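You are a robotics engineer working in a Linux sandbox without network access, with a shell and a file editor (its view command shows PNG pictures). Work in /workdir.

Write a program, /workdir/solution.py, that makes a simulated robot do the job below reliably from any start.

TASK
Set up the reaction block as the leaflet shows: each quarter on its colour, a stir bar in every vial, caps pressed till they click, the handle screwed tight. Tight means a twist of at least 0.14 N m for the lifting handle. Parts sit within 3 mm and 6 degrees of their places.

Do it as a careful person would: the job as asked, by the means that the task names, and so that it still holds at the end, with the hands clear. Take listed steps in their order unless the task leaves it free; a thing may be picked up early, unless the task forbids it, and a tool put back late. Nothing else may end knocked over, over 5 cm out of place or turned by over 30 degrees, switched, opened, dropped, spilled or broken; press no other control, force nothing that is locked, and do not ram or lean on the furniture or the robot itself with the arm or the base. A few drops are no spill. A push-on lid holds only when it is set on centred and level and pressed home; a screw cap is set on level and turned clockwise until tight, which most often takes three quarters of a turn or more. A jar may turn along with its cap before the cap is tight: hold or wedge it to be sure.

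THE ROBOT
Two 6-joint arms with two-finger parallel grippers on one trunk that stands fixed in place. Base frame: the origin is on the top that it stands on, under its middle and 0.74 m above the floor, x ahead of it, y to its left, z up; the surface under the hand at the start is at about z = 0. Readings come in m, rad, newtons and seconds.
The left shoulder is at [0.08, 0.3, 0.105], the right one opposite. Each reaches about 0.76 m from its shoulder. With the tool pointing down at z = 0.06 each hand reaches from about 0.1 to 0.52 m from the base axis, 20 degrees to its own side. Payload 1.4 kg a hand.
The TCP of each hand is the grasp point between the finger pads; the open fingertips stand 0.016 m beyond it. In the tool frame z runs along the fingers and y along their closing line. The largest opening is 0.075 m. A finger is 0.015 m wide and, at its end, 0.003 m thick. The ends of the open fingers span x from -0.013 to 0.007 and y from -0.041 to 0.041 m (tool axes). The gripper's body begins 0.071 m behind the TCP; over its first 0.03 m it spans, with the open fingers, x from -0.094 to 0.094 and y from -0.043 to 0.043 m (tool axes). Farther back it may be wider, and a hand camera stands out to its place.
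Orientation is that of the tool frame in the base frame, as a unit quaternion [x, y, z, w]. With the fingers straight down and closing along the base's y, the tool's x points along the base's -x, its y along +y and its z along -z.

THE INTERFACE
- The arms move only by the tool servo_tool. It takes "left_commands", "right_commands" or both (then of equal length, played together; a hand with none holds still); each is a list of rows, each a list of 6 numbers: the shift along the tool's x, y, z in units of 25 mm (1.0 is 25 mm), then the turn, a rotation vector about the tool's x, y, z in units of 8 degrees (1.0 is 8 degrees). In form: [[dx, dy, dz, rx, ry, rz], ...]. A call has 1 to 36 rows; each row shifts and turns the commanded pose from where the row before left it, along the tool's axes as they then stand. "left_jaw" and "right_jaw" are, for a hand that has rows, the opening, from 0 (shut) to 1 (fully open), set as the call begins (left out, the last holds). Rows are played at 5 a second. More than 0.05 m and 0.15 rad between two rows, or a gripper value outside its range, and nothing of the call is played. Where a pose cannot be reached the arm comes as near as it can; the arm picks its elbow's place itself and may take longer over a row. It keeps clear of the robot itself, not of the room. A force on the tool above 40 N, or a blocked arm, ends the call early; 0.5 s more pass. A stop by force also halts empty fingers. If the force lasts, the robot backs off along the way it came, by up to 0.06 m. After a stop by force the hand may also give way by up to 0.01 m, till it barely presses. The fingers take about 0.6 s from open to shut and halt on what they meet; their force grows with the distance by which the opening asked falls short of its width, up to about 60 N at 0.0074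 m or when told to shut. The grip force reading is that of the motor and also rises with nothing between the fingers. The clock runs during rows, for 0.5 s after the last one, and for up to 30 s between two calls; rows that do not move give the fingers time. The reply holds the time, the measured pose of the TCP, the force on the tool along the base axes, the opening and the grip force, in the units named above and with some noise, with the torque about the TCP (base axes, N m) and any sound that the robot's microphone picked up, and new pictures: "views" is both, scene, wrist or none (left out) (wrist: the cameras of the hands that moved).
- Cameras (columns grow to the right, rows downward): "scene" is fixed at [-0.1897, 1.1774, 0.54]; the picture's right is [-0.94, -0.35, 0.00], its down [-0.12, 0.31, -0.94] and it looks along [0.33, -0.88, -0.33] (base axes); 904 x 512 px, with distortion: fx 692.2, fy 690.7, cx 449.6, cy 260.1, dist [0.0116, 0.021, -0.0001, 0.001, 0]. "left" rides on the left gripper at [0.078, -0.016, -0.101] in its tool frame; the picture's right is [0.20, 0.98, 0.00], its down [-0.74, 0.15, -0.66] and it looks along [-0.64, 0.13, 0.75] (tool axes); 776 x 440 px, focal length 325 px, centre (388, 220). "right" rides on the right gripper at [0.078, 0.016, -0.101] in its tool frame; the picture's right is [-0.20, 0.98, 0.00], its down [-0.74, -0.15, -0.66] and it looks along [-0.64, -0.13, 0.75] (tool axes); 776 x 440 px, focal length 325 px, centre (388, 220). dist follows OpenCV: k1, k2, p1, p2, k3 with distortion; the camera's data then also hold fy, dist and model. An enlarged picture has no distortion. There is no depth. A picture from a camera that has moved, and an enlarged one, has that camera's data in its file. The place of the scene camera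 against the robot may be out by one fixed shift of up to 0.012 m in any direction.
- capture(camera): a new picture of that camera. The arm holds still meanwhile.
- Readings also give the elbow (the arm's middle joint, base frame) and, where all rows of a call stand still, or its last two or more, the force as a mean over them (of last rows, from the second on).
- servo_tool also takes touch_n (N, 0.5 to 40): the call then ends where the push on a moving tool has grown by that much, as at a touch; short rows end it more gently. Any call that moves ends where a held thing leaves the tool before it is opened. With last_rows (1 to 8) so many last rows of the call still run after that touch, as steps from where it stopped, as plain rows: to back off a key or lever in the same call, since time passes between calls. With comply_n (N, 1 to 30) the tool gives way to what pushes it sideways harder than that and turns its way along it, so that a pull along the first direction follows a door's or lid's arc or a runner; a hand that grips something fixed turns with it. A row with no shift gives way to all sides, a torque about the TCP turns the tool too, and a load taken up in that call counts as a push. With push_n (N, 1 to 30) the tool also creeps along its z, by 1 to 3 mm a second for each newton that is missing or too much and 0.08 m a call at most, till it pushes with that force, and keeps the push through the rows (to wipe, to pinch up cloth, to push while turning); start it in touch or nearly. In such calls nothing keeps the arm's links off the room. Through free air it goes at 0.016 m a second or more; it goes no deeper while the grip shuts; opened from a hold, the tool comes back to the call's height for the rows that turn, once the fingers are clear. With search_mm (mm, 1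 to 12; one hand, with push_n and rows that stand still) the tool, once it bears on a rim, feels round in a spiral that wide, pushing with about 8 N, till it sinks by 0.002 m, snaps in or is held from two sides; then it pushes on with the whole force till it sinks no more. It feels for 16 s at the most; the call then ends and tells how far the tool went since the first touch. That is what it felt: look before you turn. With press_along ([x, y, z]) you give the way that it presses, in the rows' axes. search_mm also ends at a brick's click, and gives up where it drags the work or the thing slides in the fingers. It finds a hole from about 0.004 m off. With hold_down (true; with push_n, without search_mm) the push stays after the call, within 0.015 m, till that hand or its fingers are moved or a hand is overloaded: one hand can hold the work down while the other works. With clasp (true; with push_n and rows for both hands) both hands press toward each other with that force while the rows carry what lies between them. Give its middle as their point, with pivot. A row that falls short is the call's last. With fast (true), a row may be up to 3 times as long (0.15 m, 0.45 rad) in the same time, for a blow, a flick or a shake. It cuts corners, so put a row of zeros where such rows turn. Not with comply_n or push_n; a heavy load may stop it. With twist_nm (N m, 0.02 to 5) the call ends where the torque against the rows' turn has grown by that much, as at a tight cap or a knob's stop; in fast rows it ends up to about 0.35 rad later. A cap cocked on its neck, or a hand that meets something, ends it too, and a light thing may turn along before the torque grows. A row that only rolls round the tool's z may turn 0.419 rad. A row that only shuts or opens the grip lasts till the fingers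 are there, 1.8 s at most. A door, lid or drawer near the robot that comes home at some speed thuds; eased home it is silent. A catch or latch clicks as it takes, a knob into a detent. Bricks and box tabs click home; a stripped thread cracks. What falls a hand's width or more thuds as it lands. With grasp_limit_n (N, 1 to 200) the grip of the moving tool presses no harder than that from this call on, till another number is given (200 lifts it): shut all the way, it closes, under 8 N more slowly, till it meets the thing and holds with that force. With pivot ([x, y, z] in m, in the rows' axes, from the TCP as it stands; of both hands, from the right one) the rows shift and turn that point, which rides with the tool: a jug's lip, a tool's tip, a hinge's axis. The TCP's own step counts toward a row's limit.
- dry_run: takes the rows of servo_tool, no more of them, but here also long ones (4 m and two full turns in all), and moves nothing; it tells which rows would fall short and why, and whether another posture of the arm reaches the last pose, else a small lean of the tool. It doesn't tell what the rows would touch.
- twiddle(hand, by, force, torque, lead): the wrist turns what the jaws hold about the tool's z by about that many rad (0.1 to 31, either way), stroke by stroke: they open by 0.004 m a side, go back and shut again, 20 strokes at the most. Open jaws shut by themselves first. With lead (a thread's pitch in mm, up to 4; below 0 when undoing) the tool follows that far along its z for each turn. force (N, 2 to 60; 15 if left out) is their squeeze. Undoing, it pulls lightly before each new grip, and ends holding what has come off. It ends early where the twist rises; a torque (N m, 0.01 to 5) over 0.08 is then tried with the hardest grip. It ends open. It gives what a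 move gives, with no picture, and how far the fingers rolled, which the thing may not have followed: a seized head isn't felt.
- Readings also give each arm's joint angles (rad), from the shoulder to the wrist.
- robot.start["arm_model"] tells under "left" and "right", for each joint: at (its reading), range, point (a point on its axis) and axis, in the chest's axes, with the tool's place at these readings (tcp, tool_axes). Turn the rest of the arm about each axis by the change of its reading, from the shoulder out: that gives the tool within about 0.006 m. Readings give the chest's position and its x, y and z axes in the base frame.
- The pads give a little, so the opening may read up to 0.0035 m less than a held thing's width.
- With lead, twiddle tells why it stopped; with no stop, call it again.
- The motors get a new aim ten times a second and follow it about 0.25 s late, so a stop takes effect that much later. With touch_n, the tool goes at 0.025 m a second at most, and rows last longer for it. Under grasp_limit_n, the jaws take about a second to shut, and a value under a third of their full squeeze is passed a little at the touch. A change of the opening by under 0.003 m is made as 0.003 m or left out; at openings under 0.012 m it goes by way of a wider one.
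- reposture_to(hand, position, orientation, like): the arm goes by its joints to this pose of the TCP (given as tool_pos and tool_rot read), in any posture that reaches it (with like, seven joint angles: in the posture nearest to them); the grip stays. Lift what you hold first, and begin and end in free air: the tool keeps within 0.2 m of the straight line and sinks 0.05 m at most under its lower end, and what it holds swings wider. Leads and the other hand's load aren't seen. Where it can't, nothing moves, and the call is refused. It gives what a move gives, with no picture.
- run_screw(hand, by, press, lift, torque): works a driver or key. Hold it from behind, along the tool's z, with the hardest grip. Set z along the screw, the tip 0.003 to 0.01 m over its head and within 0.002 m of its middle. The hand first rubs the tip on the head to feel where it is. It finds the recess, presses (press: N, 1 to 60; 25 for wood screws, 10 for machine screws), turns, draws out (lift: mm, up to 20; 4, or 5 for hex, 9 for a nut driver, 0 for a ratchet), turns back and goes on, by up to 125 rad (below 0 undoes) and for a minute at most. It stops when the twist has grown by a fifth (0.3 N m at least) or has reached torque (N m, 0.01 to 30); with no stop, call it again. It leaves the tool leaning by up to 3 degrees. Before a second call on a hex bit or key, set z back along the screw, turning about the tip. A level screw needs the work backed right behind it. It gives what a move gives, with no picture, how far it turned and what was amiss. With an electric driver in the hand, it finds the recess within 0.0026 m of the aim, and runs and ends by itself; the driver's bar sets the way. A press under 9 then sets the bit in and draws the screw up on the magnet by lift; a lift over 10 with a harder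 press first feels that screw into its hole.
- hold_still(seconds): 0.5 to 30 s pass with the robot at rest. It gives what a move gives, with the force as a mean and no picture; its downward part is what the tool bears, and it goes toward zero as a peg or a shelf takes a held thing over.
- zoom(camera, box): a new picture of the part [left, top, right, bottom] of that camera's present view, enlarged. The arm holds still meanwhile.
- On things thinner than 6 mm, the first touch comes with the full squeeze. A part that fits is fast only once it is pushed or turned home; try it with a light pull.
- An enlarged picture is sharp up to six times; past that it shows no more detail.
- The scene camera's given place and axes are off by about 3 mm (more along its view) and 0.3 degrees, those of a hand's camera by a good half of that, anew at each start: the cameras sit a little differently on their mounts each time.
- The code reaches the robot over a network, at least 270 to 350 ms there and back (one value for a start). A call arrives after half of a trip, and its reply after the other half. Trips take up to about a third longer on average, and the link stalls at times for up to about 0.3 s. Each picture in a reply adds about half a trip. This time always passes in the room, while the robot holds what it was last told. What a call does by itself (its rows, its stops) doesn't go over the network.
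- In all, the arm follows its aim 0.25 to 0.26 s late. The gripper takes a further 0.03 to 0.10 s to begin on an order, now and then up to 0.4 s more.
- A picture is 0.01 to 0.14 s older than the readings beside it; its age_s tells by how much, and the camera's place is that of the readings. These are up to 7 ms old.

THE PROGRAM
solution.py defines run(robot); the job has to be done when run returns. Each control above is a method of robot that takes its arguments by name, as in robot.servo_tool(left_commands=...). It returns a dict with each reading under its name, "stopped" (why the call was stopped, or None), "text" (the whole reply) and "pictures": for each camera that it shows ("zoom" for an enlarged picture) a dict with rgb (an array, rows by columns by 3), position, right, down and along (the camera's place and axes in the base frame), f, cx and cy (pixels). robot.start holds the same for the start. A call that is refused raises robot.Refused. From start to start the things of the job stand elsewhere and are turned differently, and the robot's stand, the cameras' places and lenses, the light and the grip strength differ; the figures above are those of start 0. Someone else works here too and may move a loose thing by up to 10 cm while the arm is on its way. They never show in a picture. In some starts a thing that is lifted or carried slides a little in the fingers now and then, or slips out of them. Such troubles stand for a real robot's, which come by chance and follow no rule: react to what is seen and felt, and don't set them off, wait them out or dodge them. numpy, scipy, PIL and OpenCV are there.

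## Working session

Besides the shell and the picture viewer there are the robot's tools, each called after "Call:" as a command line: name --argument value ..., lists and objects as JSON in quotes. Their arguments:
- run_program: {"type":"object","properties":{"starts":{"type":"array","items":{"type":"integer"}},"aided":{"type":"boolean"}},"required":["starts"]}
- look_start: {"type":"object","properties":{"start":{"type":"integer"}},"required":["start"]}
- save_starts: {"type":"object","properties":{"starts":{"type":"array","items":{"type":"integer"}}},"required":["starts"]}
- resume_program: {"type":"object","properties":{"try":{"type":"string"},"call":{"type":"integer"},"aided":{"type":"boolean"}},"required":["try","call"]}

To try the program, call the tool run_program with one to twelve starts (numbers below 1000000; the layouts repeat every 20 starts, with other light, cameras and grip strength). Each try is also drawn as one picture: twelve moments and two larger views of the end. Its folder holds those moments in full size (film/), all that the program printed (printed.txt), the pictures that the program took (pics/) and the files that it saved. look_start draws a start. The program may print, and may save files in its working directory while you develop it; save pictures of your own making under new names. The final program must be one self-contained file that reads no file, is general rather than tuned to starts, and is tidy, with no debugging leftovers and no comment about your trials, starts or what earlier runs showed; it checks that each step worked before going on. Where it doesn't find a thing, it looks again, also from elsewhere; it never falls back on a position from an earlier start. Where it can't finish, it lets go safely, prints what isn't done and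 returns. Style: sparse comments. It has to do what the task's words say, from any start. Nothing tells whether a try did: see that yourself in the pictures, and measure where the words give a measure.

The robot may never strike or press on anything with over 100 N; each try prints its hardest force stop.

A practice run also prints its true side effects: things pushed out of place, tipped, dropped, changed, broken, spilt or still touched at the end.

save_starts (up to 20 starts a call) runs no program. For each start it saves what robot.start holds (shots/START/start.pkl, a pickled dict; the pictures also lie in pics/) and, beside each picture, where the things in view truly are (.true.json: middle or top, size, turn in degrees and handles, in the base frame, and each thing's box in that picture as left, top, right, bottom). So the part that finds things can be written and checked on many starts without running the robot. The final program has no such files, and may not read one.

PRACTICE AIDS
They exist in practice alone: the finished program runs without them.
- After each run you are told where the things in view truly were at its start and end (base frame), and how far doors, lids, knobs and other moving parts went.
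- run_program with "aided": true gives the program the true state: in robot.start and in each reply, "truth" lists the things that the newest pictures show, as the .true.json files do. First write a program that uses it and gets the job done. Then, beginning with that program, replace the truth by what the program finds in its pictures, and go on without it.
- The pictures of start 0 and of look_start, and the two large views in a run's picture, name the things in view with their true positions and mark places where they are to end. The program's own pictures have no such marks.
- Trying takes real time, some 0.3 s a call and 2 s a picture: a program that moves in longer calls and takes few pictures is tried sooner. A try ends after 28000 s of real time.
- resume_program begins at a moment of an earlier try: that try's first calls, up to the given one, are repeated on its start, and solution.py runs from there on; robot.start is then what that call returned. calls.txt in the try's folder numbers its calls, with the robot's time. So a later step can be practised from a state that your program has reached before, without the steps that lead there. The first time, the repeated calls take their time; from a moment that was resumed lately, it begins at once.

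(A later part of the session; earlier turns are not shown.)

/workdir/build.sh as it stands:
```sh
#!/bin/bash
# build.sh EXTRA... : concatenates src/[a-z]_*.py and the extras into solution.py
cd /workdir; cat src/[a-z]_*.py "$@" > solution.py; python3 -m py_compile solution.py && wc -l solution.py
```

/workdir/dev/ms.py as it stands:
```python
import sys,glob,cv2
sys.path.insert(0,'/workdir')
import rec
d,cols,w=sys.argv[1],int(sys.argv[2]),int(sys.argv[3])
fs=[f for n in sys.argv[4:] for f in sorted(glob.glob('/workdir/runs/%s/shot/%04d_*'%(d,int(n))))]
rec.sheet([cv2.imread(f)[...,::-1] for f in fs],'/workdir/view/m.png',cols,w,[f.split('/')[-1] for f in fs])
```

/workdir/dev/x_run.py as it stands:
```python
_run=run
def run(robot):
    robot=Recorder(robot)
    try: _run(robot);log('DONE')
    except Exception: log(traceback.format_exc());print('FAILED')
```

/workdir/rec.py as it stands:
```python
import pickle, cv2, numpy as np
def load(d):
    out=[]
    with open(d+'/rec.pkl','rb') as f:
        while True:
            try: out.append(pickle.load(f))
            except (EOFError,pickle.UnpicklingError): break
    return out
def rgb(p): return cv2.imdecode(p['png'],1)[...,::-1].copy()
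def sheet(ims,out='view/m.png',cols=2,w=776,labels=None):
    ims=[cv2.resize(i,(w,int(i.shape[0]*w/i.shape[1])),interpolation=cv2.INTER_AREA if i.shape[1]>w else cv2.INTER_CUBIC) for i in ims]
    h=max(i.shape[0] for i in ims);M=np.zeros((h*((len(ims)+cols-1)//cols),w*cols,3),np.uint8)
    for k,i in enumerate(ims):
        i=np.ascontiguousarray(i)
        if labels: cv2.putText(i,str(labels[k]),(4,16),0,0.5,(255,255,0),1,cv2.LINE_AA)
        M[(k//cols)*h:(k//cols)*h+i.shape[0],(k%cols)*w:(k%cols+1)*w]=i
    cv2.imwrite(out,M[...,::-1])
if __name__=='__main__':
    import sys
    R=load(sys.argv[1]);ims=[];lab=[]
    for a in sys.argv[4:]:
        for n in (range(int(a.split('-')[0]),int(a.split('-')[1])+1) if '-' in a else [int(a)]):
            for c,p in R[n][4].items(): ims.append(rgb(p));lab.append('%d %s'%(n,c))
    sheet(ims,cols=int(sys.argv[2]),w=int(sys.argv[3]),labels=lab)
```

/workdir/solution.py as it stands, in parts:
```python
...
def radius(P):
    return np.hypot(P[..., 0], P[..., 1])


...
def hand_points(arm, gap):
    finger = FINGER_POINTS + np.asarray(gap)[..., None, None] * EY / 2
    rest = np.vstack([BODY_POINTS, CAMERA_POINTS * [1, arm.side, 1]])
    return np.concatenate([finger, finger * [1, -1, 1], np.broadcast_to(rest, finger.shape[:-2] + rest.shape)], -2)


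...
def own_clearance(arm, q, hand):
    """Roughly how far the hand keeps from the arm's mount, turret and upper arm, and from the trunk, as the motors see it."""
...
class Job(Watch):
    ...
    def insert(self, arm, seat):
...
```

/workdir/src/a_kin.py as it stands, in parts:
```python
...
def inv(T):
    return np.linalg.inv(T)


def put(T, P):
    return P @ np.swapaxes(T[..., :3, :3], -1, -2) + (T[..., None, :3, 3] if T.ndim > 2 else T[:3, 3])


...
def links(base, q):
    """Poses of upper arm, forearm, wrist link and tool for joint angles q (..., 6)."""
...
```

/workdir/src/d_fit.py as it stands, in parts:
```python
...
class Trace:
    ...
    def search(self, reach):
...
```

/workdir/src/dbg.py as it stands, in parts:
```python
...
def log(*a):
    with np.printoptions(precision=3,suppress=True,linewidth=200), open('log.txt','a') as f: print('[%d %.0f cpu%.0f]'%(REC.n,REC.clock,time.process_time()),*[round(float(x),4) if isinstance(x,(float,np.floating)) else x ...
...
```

```bash
cd /workdir; python3 - <<'E'
import pickle,numpy as np
np.set_printoptions(precision=3,suppress=True,linewidth=200)
f=open('runs/023_start81/rec.pkl','rb')
while True:
    try: n,name,k,r,pics=pickle.load(f)
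    except EOFError: break
    if 621<=n<=638:
        rows=k.get('right_commands') or k.get('left_commands') or []
        print(n,name,len(rows),'R' if 'right_commands' in k else 'L',r.get('clock'),np.array(r.get('right_tool_pos',[])),np.array(r.get('right_joint angles',[])),np.array(r.get('right_force',[])),(r.get('stopped') or '')[:80], [ (x,str(r[x])[:150]) for x in r if x not in ('text','stopped','truth','pictures','clock') and not x.startswith(('left_','right_','chest'))])
E
python3 dev/ms.py 023_start81 3 640 606 614 623 640 647 652
```

```text
621 servo_tool 5 R 1325.0 [0.162 0.044 0.059] [ 1.335  0.496  0.     1.464  1.157  1.625 -0.236] [-0.4  1.7 -1.8]  [("right joints allow a turn about the tool's z of", '[2.443, -1.745]')]
622 servo_tool 9 R 1331.4 [0.154 0.034 0.063] [ 1.307 -0.016  0.     2.149  0.443  1.616  0.091] [-0.1  3.8  0. ]  [("right joints allow a turn about the tool's z of", '[1.92, -2.269]')]
623 zoom 0 L None [] [] []  [('3.96 times; it has an f, cx and cy of its own', '')]
624 servo_tool 36 R 1340.1 [0.15  0.044 0.056] [1.395 0.077 0.    2.065 0.538 1.899 0.63 ] [ 0.6 -3.  -0.9]  [("right joints allow a turn about the tool's z of", '[0.0, -2.094]')]
625 servo_tool 6 R 1342.2 [0.15  0.044 0.056] [1.396 0.077 0.    2.065 0.538 1.899 0.63 ] [ 0.5 -3.4 -0.1]  [("right joints allow a turn about the tool's z of", '[0.0, -2.094]')]
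626 servo_tool 36 R 1350.2 [0.152 0.046 0.056] [1.393 0.087 0.    2.053 0.538 1.902 0.632] [ 1.1 -4.5 -1.2]  [("right joints allow a turn about the tool's z of", '[0.0, -2.269]')]
627 servo_tool 1 R 1351.2 [0.152 0.046 0.056] [1.395 0.093 0.    2.047 0.543 1.908 0.639] [ 1.1 -6.5 -2.3]  [("right joints allow a turn about the tool's z of", '[0.0, -2.269]')]
628 servo_tool 36 R 1359.3 [0.15  0.043 0.055] [1.398 0.065 0.    2.084 0.518 1.897 0.618] [-0.1 -4.7  0. ]  [("right joints allow a turn about the tool's z of", '[0.0, -1.92]')]
629 servo_tool 1 R 1360.2 [0.149 0.043 0.056] [1.401 0.066 0.    2.079 0.525 1.902 0.625] [ 2.1 -3.6 -2.4]  [("right joints allow a turn about the tool's z of", '[0.0, -1.92]')]
630 servo_tool 2 R 1361.5 [0.147 0.044 0.055] [1.414 0.066 0.    2.086 0.513 1.92  0.628] [0.6 2.5 1.1]  [("right joints allow a turn about the tool's z of", '[0.0, -1.92]')]
631 servo_tool 36 R 1369.5 [0.163 0.05  0.048] [1.326 0.07  0.    2.128 0.384 1.737 0.279] [ 0.2 -4.5 -1.5]  [("right joints allow a turn about the tool's z of", '[1.745, -2.443]')]
632 servo_tool 13 R 1373.0 [0.162 0.054 0.039] [1.37  0.141 0.    2.066 0.456 1.895 0.607] [ 1.3 -4.  -0.2]  [("right joints allow a turn about the tool's z of", '[0.0, -1.92]')]
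633 servo_tool 1 R 1374.0 [0.162 0.054 0.039] [1.37  0.143 0.    2.066 0.456 1.895 0.607] [ 0.5 -3.9 -0.5]  [("right joints allow a turn about the tool's z of", '[0.0, -1.92]')]
634 servo_tool 36 R 1382.0 [0.142 0.037 0.07 ] [1.414 0.023 0.    2.066 0.579 1.892 0.609] [ 0.7 -0.6 -0.2]  [("right joints allow a turn about the tool's z of", '[0.175, -1.745]')]
635 servo_tool 2 R 1383.3 [0.142 0.036 0.07 ] [1.417 0.028 0.    2.056 0.599 1.904 0.641] [ 1.1 -1.7 -1.4]  [("right joints allow a turn about the tool's z of", '[0.175, -1.745]')]
636 servo_tool 28 R None [] [] []  [('refused', 'row 7 steps farther than a row can; nothing moved')]
637 servo_tool 28 R 1396.9 [0.31  0.095 0.163] [ 0.92   0.831  0.     0.494  1.522  1.251 -0.276] [-1.4 -1.4 -1.1] stopped in row 17 (right hand): the force on the tool passed its limit at 40 N ( [('right hand out of reach, approached as far as the arm can', "row 16 (row 16: the arm can't take that pose from this posture; short by 0.023 m and 0.052 rad)"), ("right joints allow a turn about the tool's z of", '[2.443, -1.745]'), ('stops so far', '1, the hardest at 40 N'), ('stopped in row 17 (right hand)', 'the force on the tool passed its limit at 40 N (the readings are from after the stop); the commanded pose is now the measured one')]
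638 servo_tool 22 R 1406.2 [ 0.225 -0.433  0.225] [-0.674 -0.332  0.     1.693  1.393  1.587  0.035] [3.5 0.6 4.9]  [("right joints allow a turn about the tool's z of", '[2.094, -2.269]'), ('stops so far', '1, the hardest at 40 N')]
```

View /workdir/view/m.png

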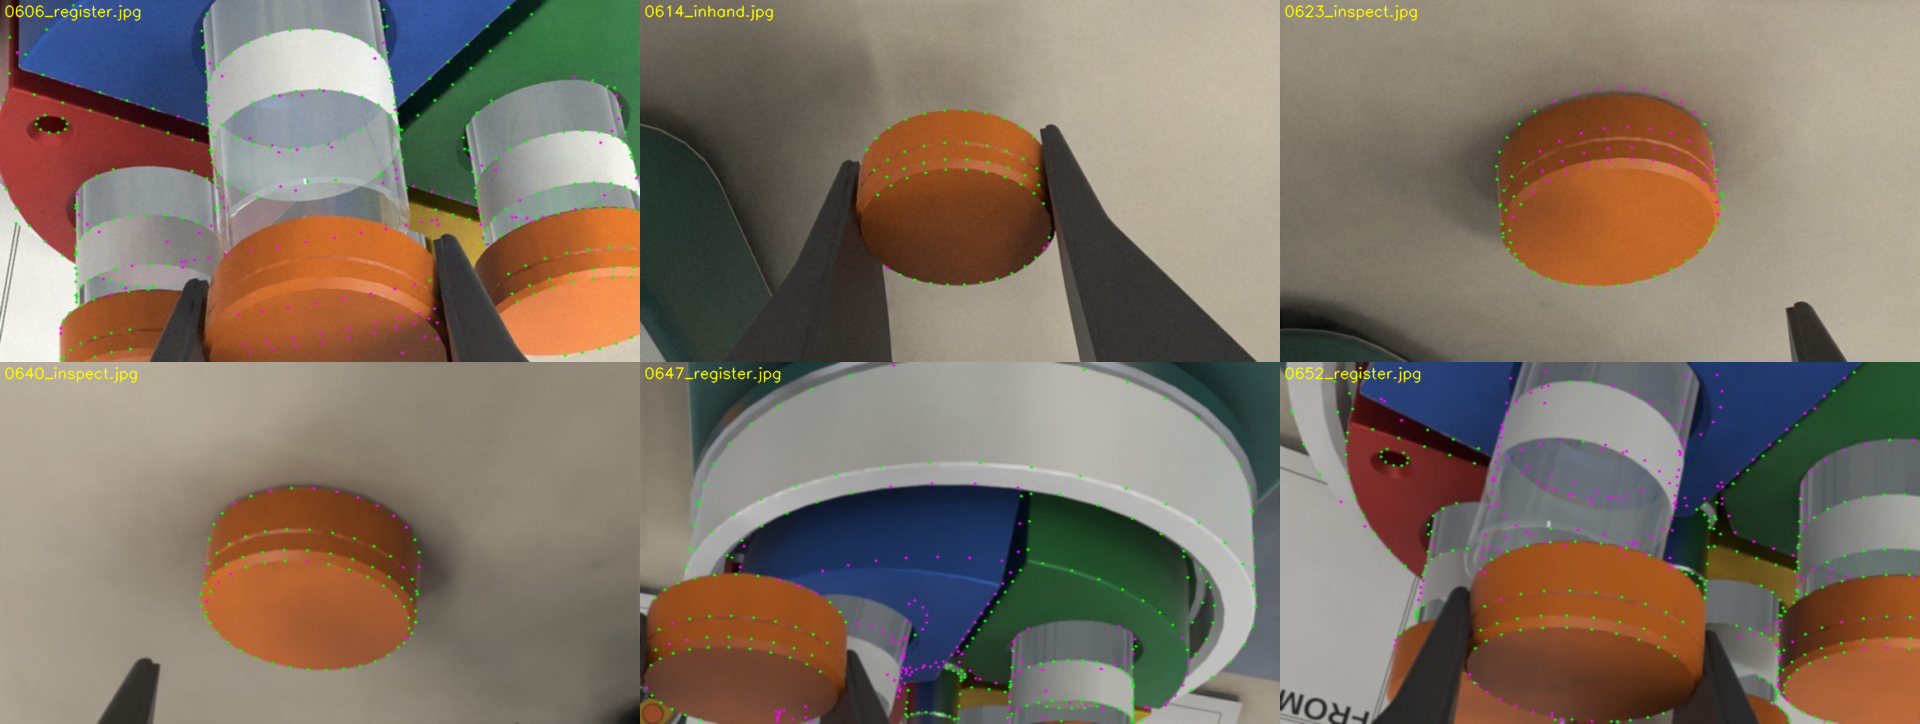

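```bash
cd /workdir; cat > /tmp/q.py <<'E'
import pickle,numpy as np
from scipy.spatial.transform import Rotation as R
np.set_printoptions(precision=3,suppress=True,linewidth=200)
f=open('runs/023_start81/rec.pkl','rb')
T=None
while True:
    try: n,name,k,r,pics=pickle.load(f)
    except EOFError: break
    if n==622: T=np.eye(4);T[:3,:3]=R.from_quat(r['right_tool_rot']).as_matrix();T[:3,3]=r['right_tool_pos']
    if 624<=n<=637 and 'right_tool_pos' in r:
        for row in k['right_commands']:
            D=np.eye(4);D[:3,3]=np.array(row[:3])*.025;D[:3,:3]=R.from_rotvec(np.radians(8)*np.array(row[3:])).as_matrix();T=T@D
        print(n,T[:3,3],r['right_tool_pos'],np.degrees((R.from_quat(r['right_tool_rot']).inv()*R.from_matrix(T[:3,:3])).as_rotvec()))
    if n==624: print(r['text'][:1500]);print(np.array(k['right_commands'])[::4])
E
python3 /tmp/q.py; sed -n 95,148p src/a_kin.py
```

```text
624 [0.147 0.058 0.043] [0.1504, 0.0438, 0.0559] [25.645 -0.569 42.071]
clock: 1340.1
left_tool_pos: [0.2009, 0.422, 0.2099]
left_tool_rot: [-0.373, 0.918, 0.03, 0.131]
left_force: [0.9, 0.1, 0.6]
left_wrist_torque: [0.05, -0.02, -0.01]
left_finger_gap: 0.0458
left_grasp_force: 0.1
left_joint angles: [-0.752, -0.335, 0.0, 1.745, 1.466, 1.534, 0.026]
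left_elbow: [0.011, 0.254, 0.354]
right_tool_pos: [0.1504, 0.0438, 0.0559]
right_tool_rot: [-0.324, 0.905, 0.108, 0.254]
right_force: [0.6, -3.0, -0.9]
right_wrist_torque: [0.04, 0.05, 0.06]
right_finger_gap: 0.0463
right_grasp_force: 0.0
right_joint angles: [1.395, 0.077, 0.0, 2.065, 0.538, 1.899, 0.63]
right_elbow: [0.0671, -0.26, 0.3681]
right joints allow a turn about the tool's z of: [0.0, -2.094]
chest position: [-0.0002, -0.0001, 0.105]
chest axes: [[1.0, 0.0, 0.0], [0.0, 1.0, 0.0], [0.0, 0.0, 1.0]]
[[-0.136  0.16   0.177  0.197  0.012  0.177]
 [-0.009  0.02   0.027  0.147 -0.004  0.257]
 [-0.005  0.022  0.025  0.144 -0.003  0.251]
 [-0.001  0.023  0.024  0.14  -0.003  0.243]
 [ 0.002  0.023  0.022  0.136 -0.003  0.236]
 [ 0.006  0.023  0.02   0.133 -0.003  0.229]
 [ 0.009  0.022  0.018  0.13  -0.002  0.224]
 [ 0.011  0.022  0.017  0.129 -0.002  0.222]
 [ 0.014  0.021  0.015  0.129 -0.002  0.223]]
625 [0.144 0.061 0.04 ] [0.1503, 0.0439, 0.056] [30.678  0.028 51.091]
626 [0.15  0.06  0.039] [0.1525, 0.046, 0.0564] [30.872 -0.062 51.016]
627 [0.15  0.06  0.039] [0.1525, 0.0465, 0.0561] [30.809 -0.055 51.129]
628 [0.143 0.062 0.039] [0.1496, 0.0425, 0.0554] [31.326 -0.091 50.844]
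629 [0.143 0.062 0.039] [0.1489, 0.0427, 0.0557] [31.474 -0.039 51.189]
630 [0.141 0.064 0.038] [0.1472, 0.044, 0.0551] [32.305 -0.643 50.215]
631 [0.157 0.054 0.03 ] [0.1626, 0.0495, 0.048] [32.036  0.163 50.767]
632 [0.159 0.057 0.02 ] [0.162, 0.0544, 0.039] [31.79  -0.314 51.119]
633 [0.159 0.057 0.02 ] [0.162, 0.0545, 0.0391] [31.79  -0.314 51.119]
634 [0.134 0.065 0.054] [0.1424, 0.037, 0.0696] [31.449 -0.395 51.089]
635 [0.134 0.065 0.055] [0.142, 0.0363, 0.0703] [31.383 -0.733 51.182]
637 [ 0.217 -0.423  0.227] [0.3103, 0.0952, 0.1631] [ 49.889 -11.867 102.511]


def yaw_of(T):
    return np.arctan2(T[1, 0], T[0, 0])


def tilt_of(T):
    return np.arccos(np.clip(T[2, 2], -1, 1))


def heading(a):
    return np.stack([np.cos(a), np.sin(a), 0 * a], -1)


def links(base, q):
    """Poses of upper arm, forearm, wrist link and tool for joint angles q (..., 6)."""
    q = np.asarray(q, float)
    Z = about(2, q[..., 0])
    upper = pose(base + Z @ [SHOULDER[0], 0, SHOULDER[1]], Z @ about(1, q[..., 1]))
    fore = upper @ pose([0, 0, UPPER], about(1, q[..., 2] - np.pi / 2))
    wrist = fore @ pose([FORE[0], 0, FORE[1]], about(1, q[..., 3]))
    hand = wrist @ pose([WRIST, 0, 0], about(2, q[..., 4]) @ about(0, q[..., 5]))
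    return upper, fore, wrist, hand @ pose(TOOL_AXES @ TOOL, TOOL_AXES)


def forward(base, q):
    return links(base, q)[3]


def inverse(base, T):
    W = T[..., :3, 3] - T[..., :3, :3] @ TOOL - base
    azimuth = np.arctan2(W[..., 1], W[..., 0])
    M = about(2, -azimuth) @ T[..., :3, :3] @ TOOL_AXES.T
    pitch = np.arctan2(-M[..., 2, 0], M[..., 0, 0])
    r = np.hypot(W[..., 0], W[..., 1]) - SHOULDER[0] - WRIST * np.cos(pitch)
    h = W[..., 2] - SHOULDER[1] + WRIST * np.sin(pitch)
    fore = np.hypot(*FORE)
    bend = np.arccos(np.clip((r * r + h * h - UPPER ** 2 - fore ** 2) / (2 * UPPER * fore), -1, 1))
    shoulder = np.arctan2(r, h) - np.arctan2(fore * np.sin(bend), UPPER + fore * np.cos(bend))
    elbow = bend + np.arctan2(FORE[1], FORE[0])
    return np.stack([azimuth, shoulder, elbow, wrap(pitch - shoulder - elbow + np.pi / 2),
                     np.arcsin(np.clip(M[..., 1, 0], -1, 1)), np.arctan2(-M[..., 1, 2], M[..., 1, 1])], -1)


def leeway(q):
    return np.minimum(q - LOW, HIGH - q).min(-1)


def aimed(base, p, tilt=0.0, roll=0.0, side=0.0):
    """Tool pose at p, leaning away from the arm's base by tilt and to its left by side."""
    Z = about(2, np.arctan2(p[1] - base[1], p[0] - base[0]))
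    return pose(p, Z @ about(1, -tilt) @ about(0, side) @ np.diag([-1.0, 1, -1]) @ about(2, roll))
```

```bash
cd /workdir; ./build.sh src/dbg.py dev/x_run.py; sed -n 1,40p src/a_kin.py; cat > /tmp/q.py <<'E'
import sys;sys.path.insert(0,'/workdir')
import solution as S,numpy as np
np.set_printoptions(precision=3,suppress=True,linewidth=200)
class A: side=-1;base=np.array([.06,-.3,0]);params=np.zeros(24)
for a in ([1.395,0.077,0.,2.065,0.538,1.899,0.63],[1.414,0.023,0.,2.066,0.579,1.892,0.609],[1.37,0.141,0.,2.066,0.456,1.895,0.607],[1.417,0.028,0.,2.056,0.599,1.904,0.641]):
    q=np.array([a[0],a[1],a[3],a[4],-(a[5]-np.pi/2),a[6]])
    up,fore,wrist,tool=S.links(A.base,q)
    h=S.hand_points(A,.046);P=np.vstack([S.put(tool,h),S.put(wrist,S.WRIST_POINTS),S.put(fore,S.FORE_POINTS)])
    r=S.radius(P);i=r.argmin();print(S.own_clearance(A,q,h),r[i],P[i],i,len(h),h[min(i,len(h)-1)])
    Q=S.put(S.inv(fore),S.put(tool,h));d=np.hypot(Q[:,1],Q[:,2]-.06);m=(Q[:,0]>0)&(Q[:,0]<.22);print('  fore',d[m].min() if m.any() else None)
E
python3 /tmp/q.py
```

```text
2582 solution.py
"""Sets up the reaction block: ring, quarters, handle, vials, stir bars, caps and probe, in the leaflet's order.

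The hand cameras find the parts and measure the arms' errors against the holder. Each part is measured again before
it is taken, in the hand over its seat, and once it is let go.
"""
import contextlib
import copy
import functools
import itertools

import cv2
import numpy as np
from scipy.optimize import least_squares
from scipy.spatial.transform import Rotation

DEG = np.pi / 180
EX, EY, EZ = np.eye(3)

# Arm joints: azimuth, shoulder, elbow, wrist pitch, wrist yaw, roll.
SHOULDER = (0.02, 0.1051)
UPPER, FORE, WRIST, TOOL = 0.264, (0.245, 0.06), 0.074, np.array([0.044, 0, 0.1663])
LOW = np.array([-2.5, -1.2, 0.72, -1.5, -1.45, -2.05])
HIGH = np.array([2.5, 2.0, 3.0, 1.536, 1.45, 2.05])
TOOL_AXES = np.array([[0.0, 0, 1], [0, 1, 0], [-1, 0, 0]])


def unit(v):
    return v / np.maximum(np.linalg.norm(v, axis=-1, keepdims=True), 1e-12)


def norm(v):
    return np.linalg.norm(v, axis=-1)


def wrap(a):
    return (a + np.pi) % (2 * np.pi) - np.pi


def grid(*axes):
    return np.stack(np.meshgrid(*axes, indexing="ij"), -1).reshape(-1, len(axes)).astype(float)
-0.02628243916913988 0.03371756083086012 [ 0.022 -0.025  0.107] 464 479 [ 0.094  0.031 -0.118]
  fore None
-0.022071545615076037 0.03792845438492396 [ 0.029 -0.025  0.094] 462 479 [ 0.094  0.031 -0.087]
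  fore None
-0.02411252021890014 0.03588747978109986 [ 0.033 -0.014  0.089] 464 479 [ 0.094  0.031 -0.118]
  fore None
-0.025246099952183 0.034753900047817 [ 0.021 -0.028  0.108] 463 479 [ 0.094  0.031 -0.102]
  fore None
```

```bash
cd /workdir; for s in 75 87 88; do echo == $s; grep -E "CHAOS Vial" -A6 runs/023_start$s/log.txt | cut -c1-200; done
```

```text
== 75
[292 702 cpu52] CHAOS Vial [-9.611  2.451  0.   ]
[297 709 cpu52] align 0.6281 cam [ 0.101  0.754  0.209 -0.89   1.811  0.569]
[297 709 cpu52] verify [-0.262 -0.891 -1.864] [0.49  0.041] [np.float64(0.35), np.float64(0.21), np.float64(0.21), np.float64(0.22), np.float64(0.21), np.float64(0.21), np.float64(0.23)] 93 ([0.204, 0
[299 715 cpu53] align 0.682 cam [ 0.135  0.159  0.04   1.621 -2.696  1.32 ]
[299 715 cpu53] verify [ 3.772  4.084 -6.268] [ 7.334 -0.122] [np.float64(0.62), np.float64(0.65), np.float64(0.47), np.float64(0.34), np.float64(0.3), np.float64(0.57), np.float64(0.27)] 74 ([0.204, 
[299 715 cpu57] PLAN Vial label 1.143 right [ 399.095 -415.461   28.945] tilt 22.5  [249.487   3.462  76.271]
[302 727 cpu57] inspect Vial 0.6373 [  2.221  -0.46   -2.268 -12.635 -17.704   0.175] TR [-4.8 -9.5  4.3] tilt 0/1
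== 87
[371 868 cpu65] CHAOS Vial [-6.024 -7.486  0.   ]
[376 874 cpu66] align 0.6785 cam [ 0.155 -0.523 -0.955 -1.404 -0.872 -0.729]
[376 874 cpu66] verify [ 0.596 -1.195 -4.125] [ 2.717 -0.064] [np.float64(0.31), np.float64(0.23), np.float64(0.24), np.float64(0.23), np.float64(0.23), np.float64(0.22), np.float64(0.25)] 96 ([0.305,
[378 880 cpu66] align 0.7264 cam [ 0.386  0.5    2.541  4.983 -1.41  -2.077]
[378 880 cpu67] verify [1.633 2.071 0.834] [ 2.425 -0.069] [np.float64(0.56), np.float64(0.51), np.float64(0.46), np.float64(0.4), np.float64(0.4), np.float64(0.34), np.float64(0.38)] 103 ([0.305, 0.1
[378 880 cpu68] PLAN Bar label 1.9263 left [ 275.094 -112.534   15.661] tilt 30.0  [371.309 130.723 149.44 ]
[382 896 cpu68] inspect Bar 0.8611 [ 0.844  0.877  0.166 -5.527  0.164 -2.362] TR [0.1 7.7 2.2] tilt 0/0
== 88
[321 770 cpu53] CHAOS Vial [-1.402 10.667  0.   ]
[326 777 cpu53] align 0.7351 cam [ 0.86   1.31  -0.828  4.371 -5.165 -0.405]
[326 777 cpu53] verify [-3.408  0.11   3.867] [ 8.449 -0.02 ] [np.float64(0.28), np.float64(0.22), np.float64(0.27), np.float64(0.57), np.float64(0.24), np.float64(0.23), np.float64(0.2)] 104 ([0.364,
[328 780 cpu54] align 0.716 cam [-0.432 -0.968 -0.484 -6.326  3.131  0.384]
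[328 780 cpu54] verify [ 0.266 -2.336 -5.492] [ 0.479 -0.09 ] [np.float64(0.49), np.float64(0.3), np.float64(0.35), np.float64(0.45), np.float64(0.44), np.float64(0.23), np.float64(0.25)] 68 ([0.364, 
[331 784 cpu55] align 0.7154 cam [ 0.037 -0.524 -1.364  5.941  7.44   2.24 ]
[331 784 cpu55] stranded 1.6163 [(array([0.363, 0.06 , 0.123]), np.float64(0.36), 97), (array([0.362, 0.057, 0.121]), np.float64(0.35), 103), (array([0.366, 0.061, 0.118]), np.float64(0.38), 80), (arr
```

```bash
cd /workdir; cat > dev/verstat.py <<'E'
import re,glob,sys,collections,numpy as np
rows=collections.defaultdict(list)
for f in sorted(sum((glob.glob('/workdir/runs/%s_*/log.txt'%r) for r in sys.argv[1:]),[])):
    kind=None;k=0
    for l in open(f):
        m=re.search(r'PLAN (\w+)',l)
        if m: kind=m.group(1);k=0
        m=re.match(r'\[(\d+) .*?\] verify \[(.*?)\] \[(.*?)\] \[(.*?)\] (\d+) (.*)',l)
        if m:
            off=np.array(m.group(2).split(),float);t=float(m.group(3).split()[0]);fits=[float(x) for x in re.findall(r'[\d]+\.\d+',m.group(4))]
            rows[kind].append((max(fits),fits[0],np.hypot(*off[:2]),off[2],t,int(m.group(5)),k,f.split('/')[-2][:3]+f.split('/')[-2][9:],int(m.group(1)),m.group(6)));k+=1
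np.set_printoptions(precision=2,suppress=True)
for k,v in rows.items():
    a=np.array([x[:6] for x in v]);print(k,len(v));print(np.percentile(a,[0,2,10,50,90,98,100],axis=0).T)
    if k=='Vial':
        for x in sorted(v,key=lambda x:x[0])[:22]: print('  ',np.round(x[:6],2),x[6:])
        print()
        for x in sorted(v,key=lambda x:-abs(x[3])-x[2])[:10]: print('  ',np.round(x[:6],2),x[6:])
E
python3 dev/verstat.py 017 018 020 021 023 | sed -n '/^Vial/,/^Probe/p'; python3 dev/ms.py 023_start75 3 640 297 299; cp view/m.png view/m1.png; python3 dev/ms.py 023_start87 3 640 376 378; cp view/m.png view/m2.png;python3 dev/ms.py 023_start88 3 640 326 328 331; python3 -c "
import cv2,numpy as np
I=[cv2.imread('/workdir/view/%s.png'%n) for n in ('m1','m2','m')]
cv2.imwrite('/workdir/view/m.png',np.vstack(I))"
```

```text
Vial 229
[[  0.31   0.56   0.73   0.89   0.98   1.     1.01]
 [  0.24   0.41   0.73   0.89   0.98   1.     1.01]
 [  0.02   0.09   0.25   0.59   1.23   5.17  14.28]
 [ -6.27  -0.5   -0.07   0.28   0.68   2.09  29.89]
 [  0.01   0.06   0.14   0.33   0.64   3.41   8.45]
 [ 29.    81.    88.   101.   110.   113.   120.  ]]
   [ 0.31  0.31  1.34 -4.12  2.72 96.  ] (0, '02387', 376, '([0.305, 0.109, 0.125], 38)')
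   [ 0.35  0.35  0.93 -1.86  0.49 93.  ] (0, '02375', 297, '([0.204, 0.045, 0.125], 37)')
   [ 0.39  0.24  9.15  3.21  6.86 84.  ] (0, '01852', 397, 'None')
   [ 0.49  0.49  2.35 -5.49  0.48 68.  ] (1, '02388', 328, '([0.364, 0.08, 0.126], 39)')
   [ 0.55  0.55  2.55  0.4   1.   94.  ] (0, '01850', 329, 'None')
   [  0.56   0.56   2.64   0.83   2.42 103.  ] (1, '02387', 378, '([0.305, 0.109, 0.125], 38)')
   [  0.57   0.28   3.41   3.87   8.45 104.  ] (0, '02388', 326, '([0.364, 0.08, 0.126], 39)')
   [ 0.61  0.61  0.18  0.08  0.58 84.  ] (0, '01743', 330, 'None')
   [ 0.61  0.61  0.27 -0.07  0.32 82.  ] (0, '02063', 337, 'None')
   [ 0.63  0.63  1.33  0.57  0.45 95.  ] (0, '01845', 311, 'None')
   [ 0.63  0.63  0.38  0.47  0.3  94.  ] (0, '01848', 332, 'None')
   [ 0.65  0.62  5.56 -6.27  7.33 74.  ] (1, '02375', 299, '([0.204, 0.045, 0.125], 37)')
   [ 0.65  0.65  1.28  0.19  0.08 88.  ] (0, '02388', 454, '([0.37, 0.092, 0.108], 0)')
   [ 0.66  0.66  0.25  0.01  0.3  82.  ] (0, '02055', 363, 'None')
   [ 0.67  0.67  0.21  0.54  0.37 93.  ] (0, '01729', 285, 'None')
   [  0.67   0.46  14.28  29.84   0.27 114.  ] (1, '02386', 383, '([0.373, 0.106, 0.137], 0)')
   [ 0.68  0.68  0.94  0.55  0.32 93.  ] (0, '01726', 312, 'None')
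   [ 0.69  0.58  0.6   0.07  0.19 87.  ] (0, '02057', 398, 'None')
   [ 0.7   0.7   0.72  0.54  0.34 86.  ] (0, '01848', 304, 'None')
   [ 0.71  0.65  1.5   0.29  0.46 82.  ] (0, '01844', 430, 'None')
   [ 0.71  0.71  0.71  0.51  0.27 93.  ] (0, '02065', 309, 'None')
   [ 0.73  0.73  1.54  0.59  0.51 93.  ] (0, '01722', 297, 'None')

   [  0.67   0.46  14.28  29.84   0.27 114.  ] (1, '02386', 383, '([0.373, 0.106, 0.137], 0)')
   [  0.77   0.26  13.65  29.89   1.62 120.  ] (0, '02386', 381, '([0.373, 0.106, 0.137], 0)')
   [ 0.78  0.77  5.12  8.81  4.28 29.  ] (0, '02064', 314, 'None')
   [ 0.39  0.24  9.15  3.21  6.86 84.  ] (0, '01852', 397, 'None')
   [ 0.65  0.62  5.56 -6.27  7.33 74.  ] (1, '02375', 299, '([0.204, 0.045, 0.125], 37)')
   [ 0.49  0.49  2.35 -5.49  0.48 68.  ] (1, '02388', 328, '([0.364, 0.08, 0.126], 39)')
   [  0.57   0.28   3.41   3.87   8.45 104.  ] (0, '02388', 326, '([0.364, 0.08, 0.126], 39)')
   [  0.78   0.78   5.23  -0.24   4.72 101.  ] (1, '01852', 399, 'None')
   [ 0.31  0.31  1.34 -4.12  2.72 96.  ] (0, '02387', 376, '([0.305, 0.109, 0.125], 38)')
   [  0.56   0.56   2.64   0.83   2.42 103.  ] (1, '02387', 378, '([0.305, 0.109, 0.125], 38)')
Probe 44
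```

View /workdir/view/m.png

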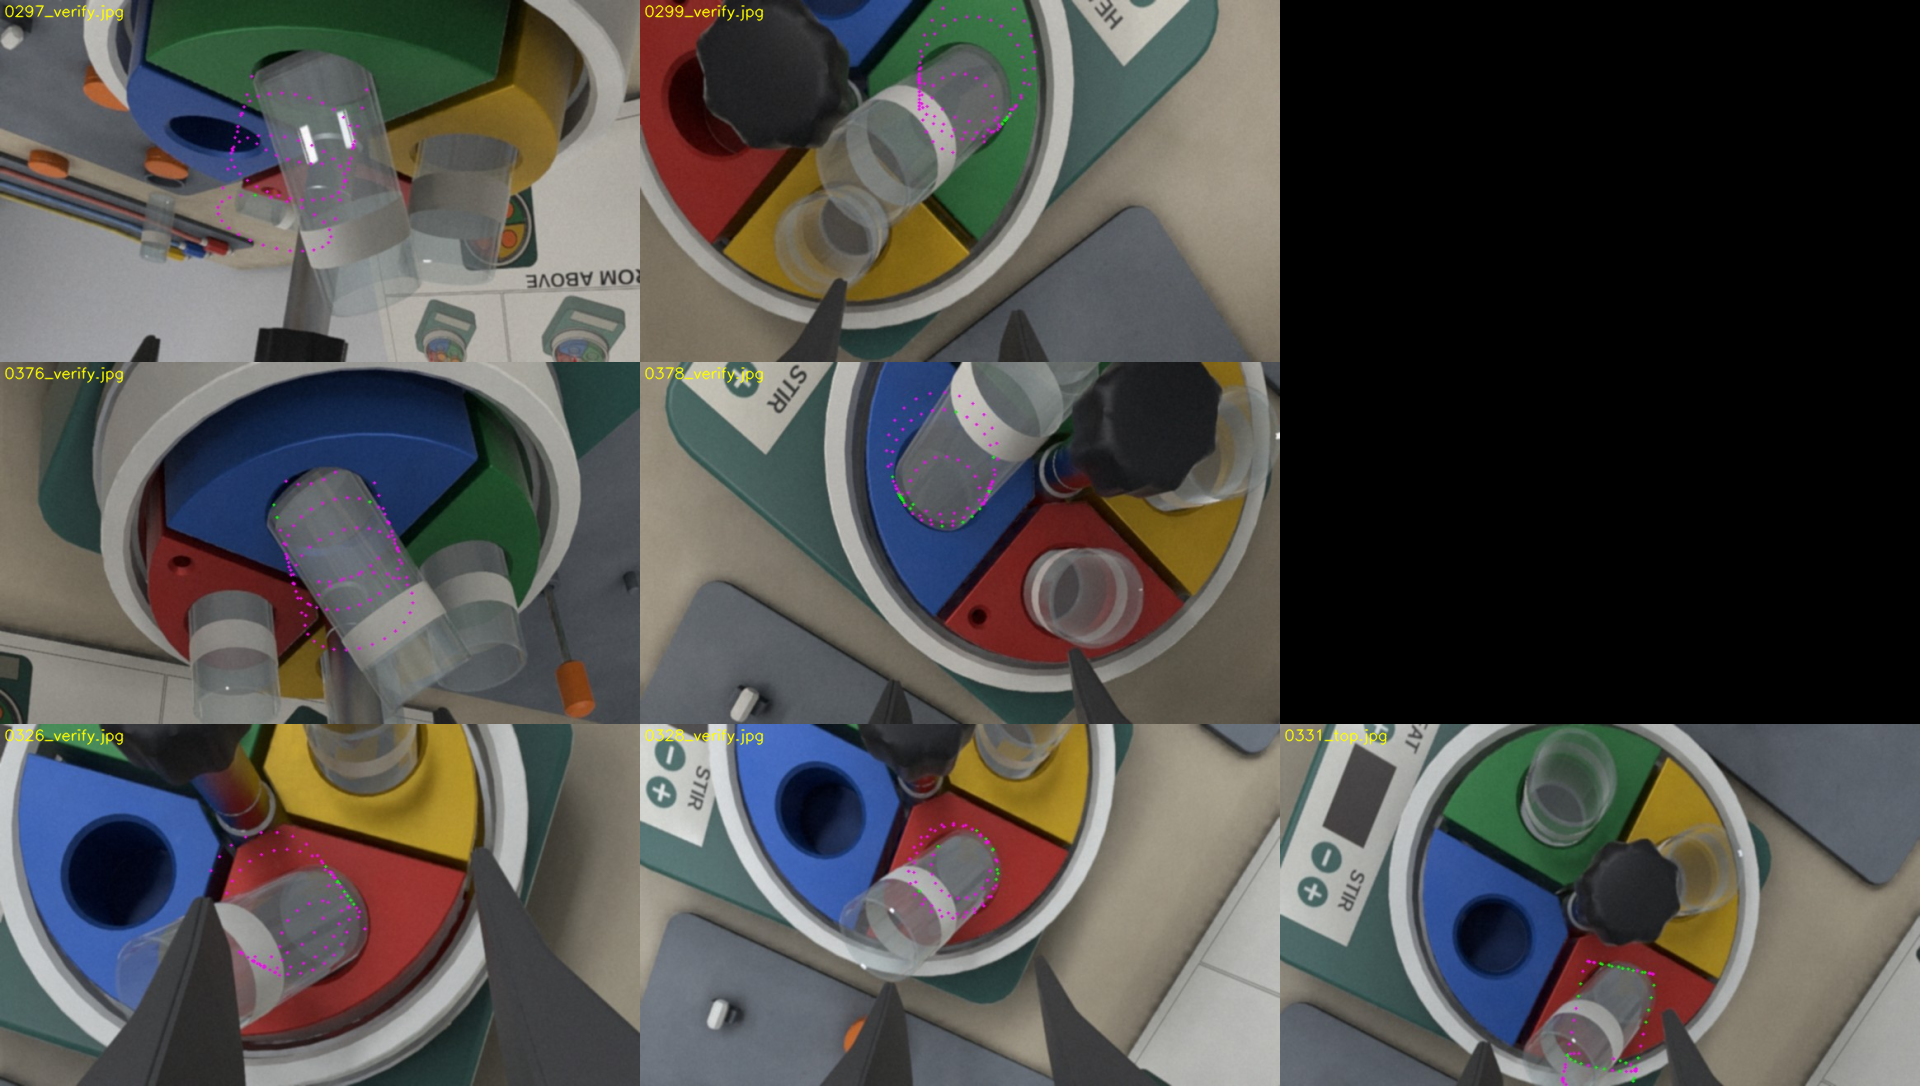

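```bash
cd /workdir; sed -n '/^def genuine/,$p' src/g_find.py | head -190
```

```text
def genuine(part, views):
    """An empty saddle has the outline of a stir bar, but is no paler than what is round it."""
    def paleness(view, P):
        uv = view.pixel(put(part.T, P))
        light, warmth, green = tones(view.sample(uv[view.open_at(uv)])).T
        return light - 1.2 * (abs(warmth) + abs(green))

    if not isinstance(part.shape, Bar):
        return True
    top, around = grid((-0.0015, 0, 0.0015), np.linspace(-0.005, 0.005, 5), [0.002]), spots(0.016, -0.004, 24)
    samples = ((paleness(view, top), paleness(view, around)) for view in views)
    return any(min(len(a), len(b)) > 6 and np.percentile(a, 70) > np.median(b) + 0.24 for a, b in samples)


def detect(shape, views, known, places):
    """Parts of that shape that the views show, the surest first."""
    found, kept = [], []
    for score, T in guesses(shape, views, known, places):
        part = Part(shape, T)
        refine(part, views, known)
        part.score = score + part.match
        found.append(part)
    for part in sorted(found, key=lambda p: -p.score):
        sure = part.match > 0.42 and part.score > shape.least and genuine(part, views)
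        if sure and not any(overlap(other, part) for other in kept + known):
            kept.append(part)
    return kept


def patches(shape, views, known, centre):
    """Points near the centre, at any height, round which all views show the part's paint."""
    span, size = np.arange(-0.16, 0.161, 0.005), 0.006 if isinstance(shape, Ring) else 0.4 * shape.outer
    P = centre * [1, 1, 0] + grid(span, span, np.arange(0.005, 0.14, 0.007))
    sums = np.zeros((2, len(P)))
    for view in views:
        like = paint_map(view, shape.paint) * floor_map(view, [p for p in known if p.shape.paint == shape.paint or shape.paint not in HUES])
        like = cv2.GaussianBlur(np.float32(like), (0, 0), size * view.f / 0.27)
        for offset in spots(0.071, 0, 12) if isinstance(shape, Ring) else [0]:
            uv = view.pixel(P + offset)
            sums += view.open_at(uv) * [np.sqrt(view.pick(like, uv)), np.ones(len(P))]
    return [T[:3, 3] for _, T in peaks(pose(P), sums[0] / (sums[1] + 0.3 * sums[1].max()), shape, 0.2, 3, 0.025)]


def fallen(shape, views, known, centre):
    """The part that the views show best near the centre, however it lies and whatever it lies on."""
    turns = [S @ pose(R=about(1, tilt * DEG) @ about(2, spin * DEG)) for tilt, spin in [(0, 0), *shape.lies]
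             for S in spins(360 if shape.symmetric and tilt % 180 == 0 else 30 if isinstance(shape, Ring) else 12)]
    tries, best = [], (0, None)
    for point, T in itertools.product(patches(shape, views, known, centre), turns):
        T = pose(point) @ T @ pose((shape.drop / 2 - shape.height) * EZ)
        shift, score = best_shift(views, [Part(shape, T)], (), 0.012, steps=9)
        tries.append((score, shifted(T, shift)))
    upright = [t for t in tries if t[1][2, 2] > 0.99]
    for _, T in [t for some, n in ((tries, 8), (upright, 2)) for t in sorted(some, key=lambda t: -t[0])[:n]]:
        part = Part(shape, T)
        for reach in (0.006, 0.003):
            part.doubt = moved_doubt(doubts(0.006, 12 * DEG), np.eye(3), part.T[:3, 3] - part.middle)
            refine(part, views, known, reach)
        if part.match > 0.5 and not any(overlap(other, part) for other in known):
            best = max(best, ((part.match - 0.4) * part.points, part), key=lambda b: b[0])
    return best[1]


def stranded(shape, view, known, holder):
    """A vial that lies across the quarters: its band is white, and the rest of it dulls their colours."""
    span = np.arange(-0.06, 0.061, 0.003)
    P = grid(span, span, [FLOOR + Quarter.height + shape.outer])
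    poses = holder.T @ pose(P[(radius(P) > 0.019) & (radius(P) < 0.056)])[:, None] @ spins(6)
    poses = poses.reshape(-1, 4, 4) @ pose(R=about(1, np.pi / 2)) @ pose(-shape.middle)
    side = unit(np.cross(poses[:, :3, 2], view.eye - poses[:, :3, 3]))
    facing = pose(poses[:, :3, 3], np.stack([np.cross(side, poses[:, :3, 2]), side, poses[:, :3, 2]], -1))
    free = floor_map(view, [p for p in known if isinstance(p.shape, (Handle, Vial))])
    _, tint, value = np.moveaxis(hsv(view.smooth), -1, 0)

    def read(image, P, unseen):
        uv = view.pixel(put(facing, P))
        return np.where(view.inside(uv) & view.pick(free, uv), view.pick(image, uv), unseen)

    band, dull = read(ramp(tint, 0.2, 0.1) * value, VIAL_BAND, 0.2).reshape(-1, 3, 3), ramp(tint, 0.6, 0.45)
    scores = ramp((band[:, :1] - band[:, 1:]).min(1), 0, 0.15).mean(1) + read(dull, VIAL_BODY, 0.5).mean(1)
    scores -= read(dull, VIAL_BESIDE, 0.3).mean(1)
    found = [Part(shape, T) for _, T in peaks(poses, scores, shape, 1.0, 4, 0.004)]
    for part in found:
        refine(part, [view], known)
    log('stranded', scores.max(), [(p.middle, round(p.match, 2), p.points) for p in found])
    found = [part for part in found if part.match > 0.5 and not any(overlap(other, part) for other in known)]
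    return max(found, key=lambda part: part.match * part.points, default=None)


def holder_guess(view, centre, paints):
    """The pose near the centre at which the holder's dots, or the quarters on them, fit their colours best."""
    span = np.arange(-0.12, 0.121, 0.004)
    poses = (centre @ pose(grid(span, span, [0]))[:, None] @ pose(R=about(2, np.arange(-40, 41, 4) * DEG))).reshape(-1, 4, 4)
    score = np.zeros(len(poses))
    for colour in QUADRANT:
        inner, outer = spots(0.009, 0, 8), spots(0.017, 0, 8)
        if colour in paints:
            inner, outer = Quarter(colour).stencil()[0], spots(0.011, Quarter.height - 0.002, 6)
        like = likeness(view.smooth, colour) * (hsv(view.smooth)[..., 2] > 0.25)
        for P, weight in ((inner[::1 + len(inner) // 12], 1), (outer, -0.5)):
            uv = view.pixel(put(poses @ quadrant(colour), P))
            score += weight * (view.pick(like, uv) * view.open_at(uv)).mean(1)
    return poses[score.argmax()]
```

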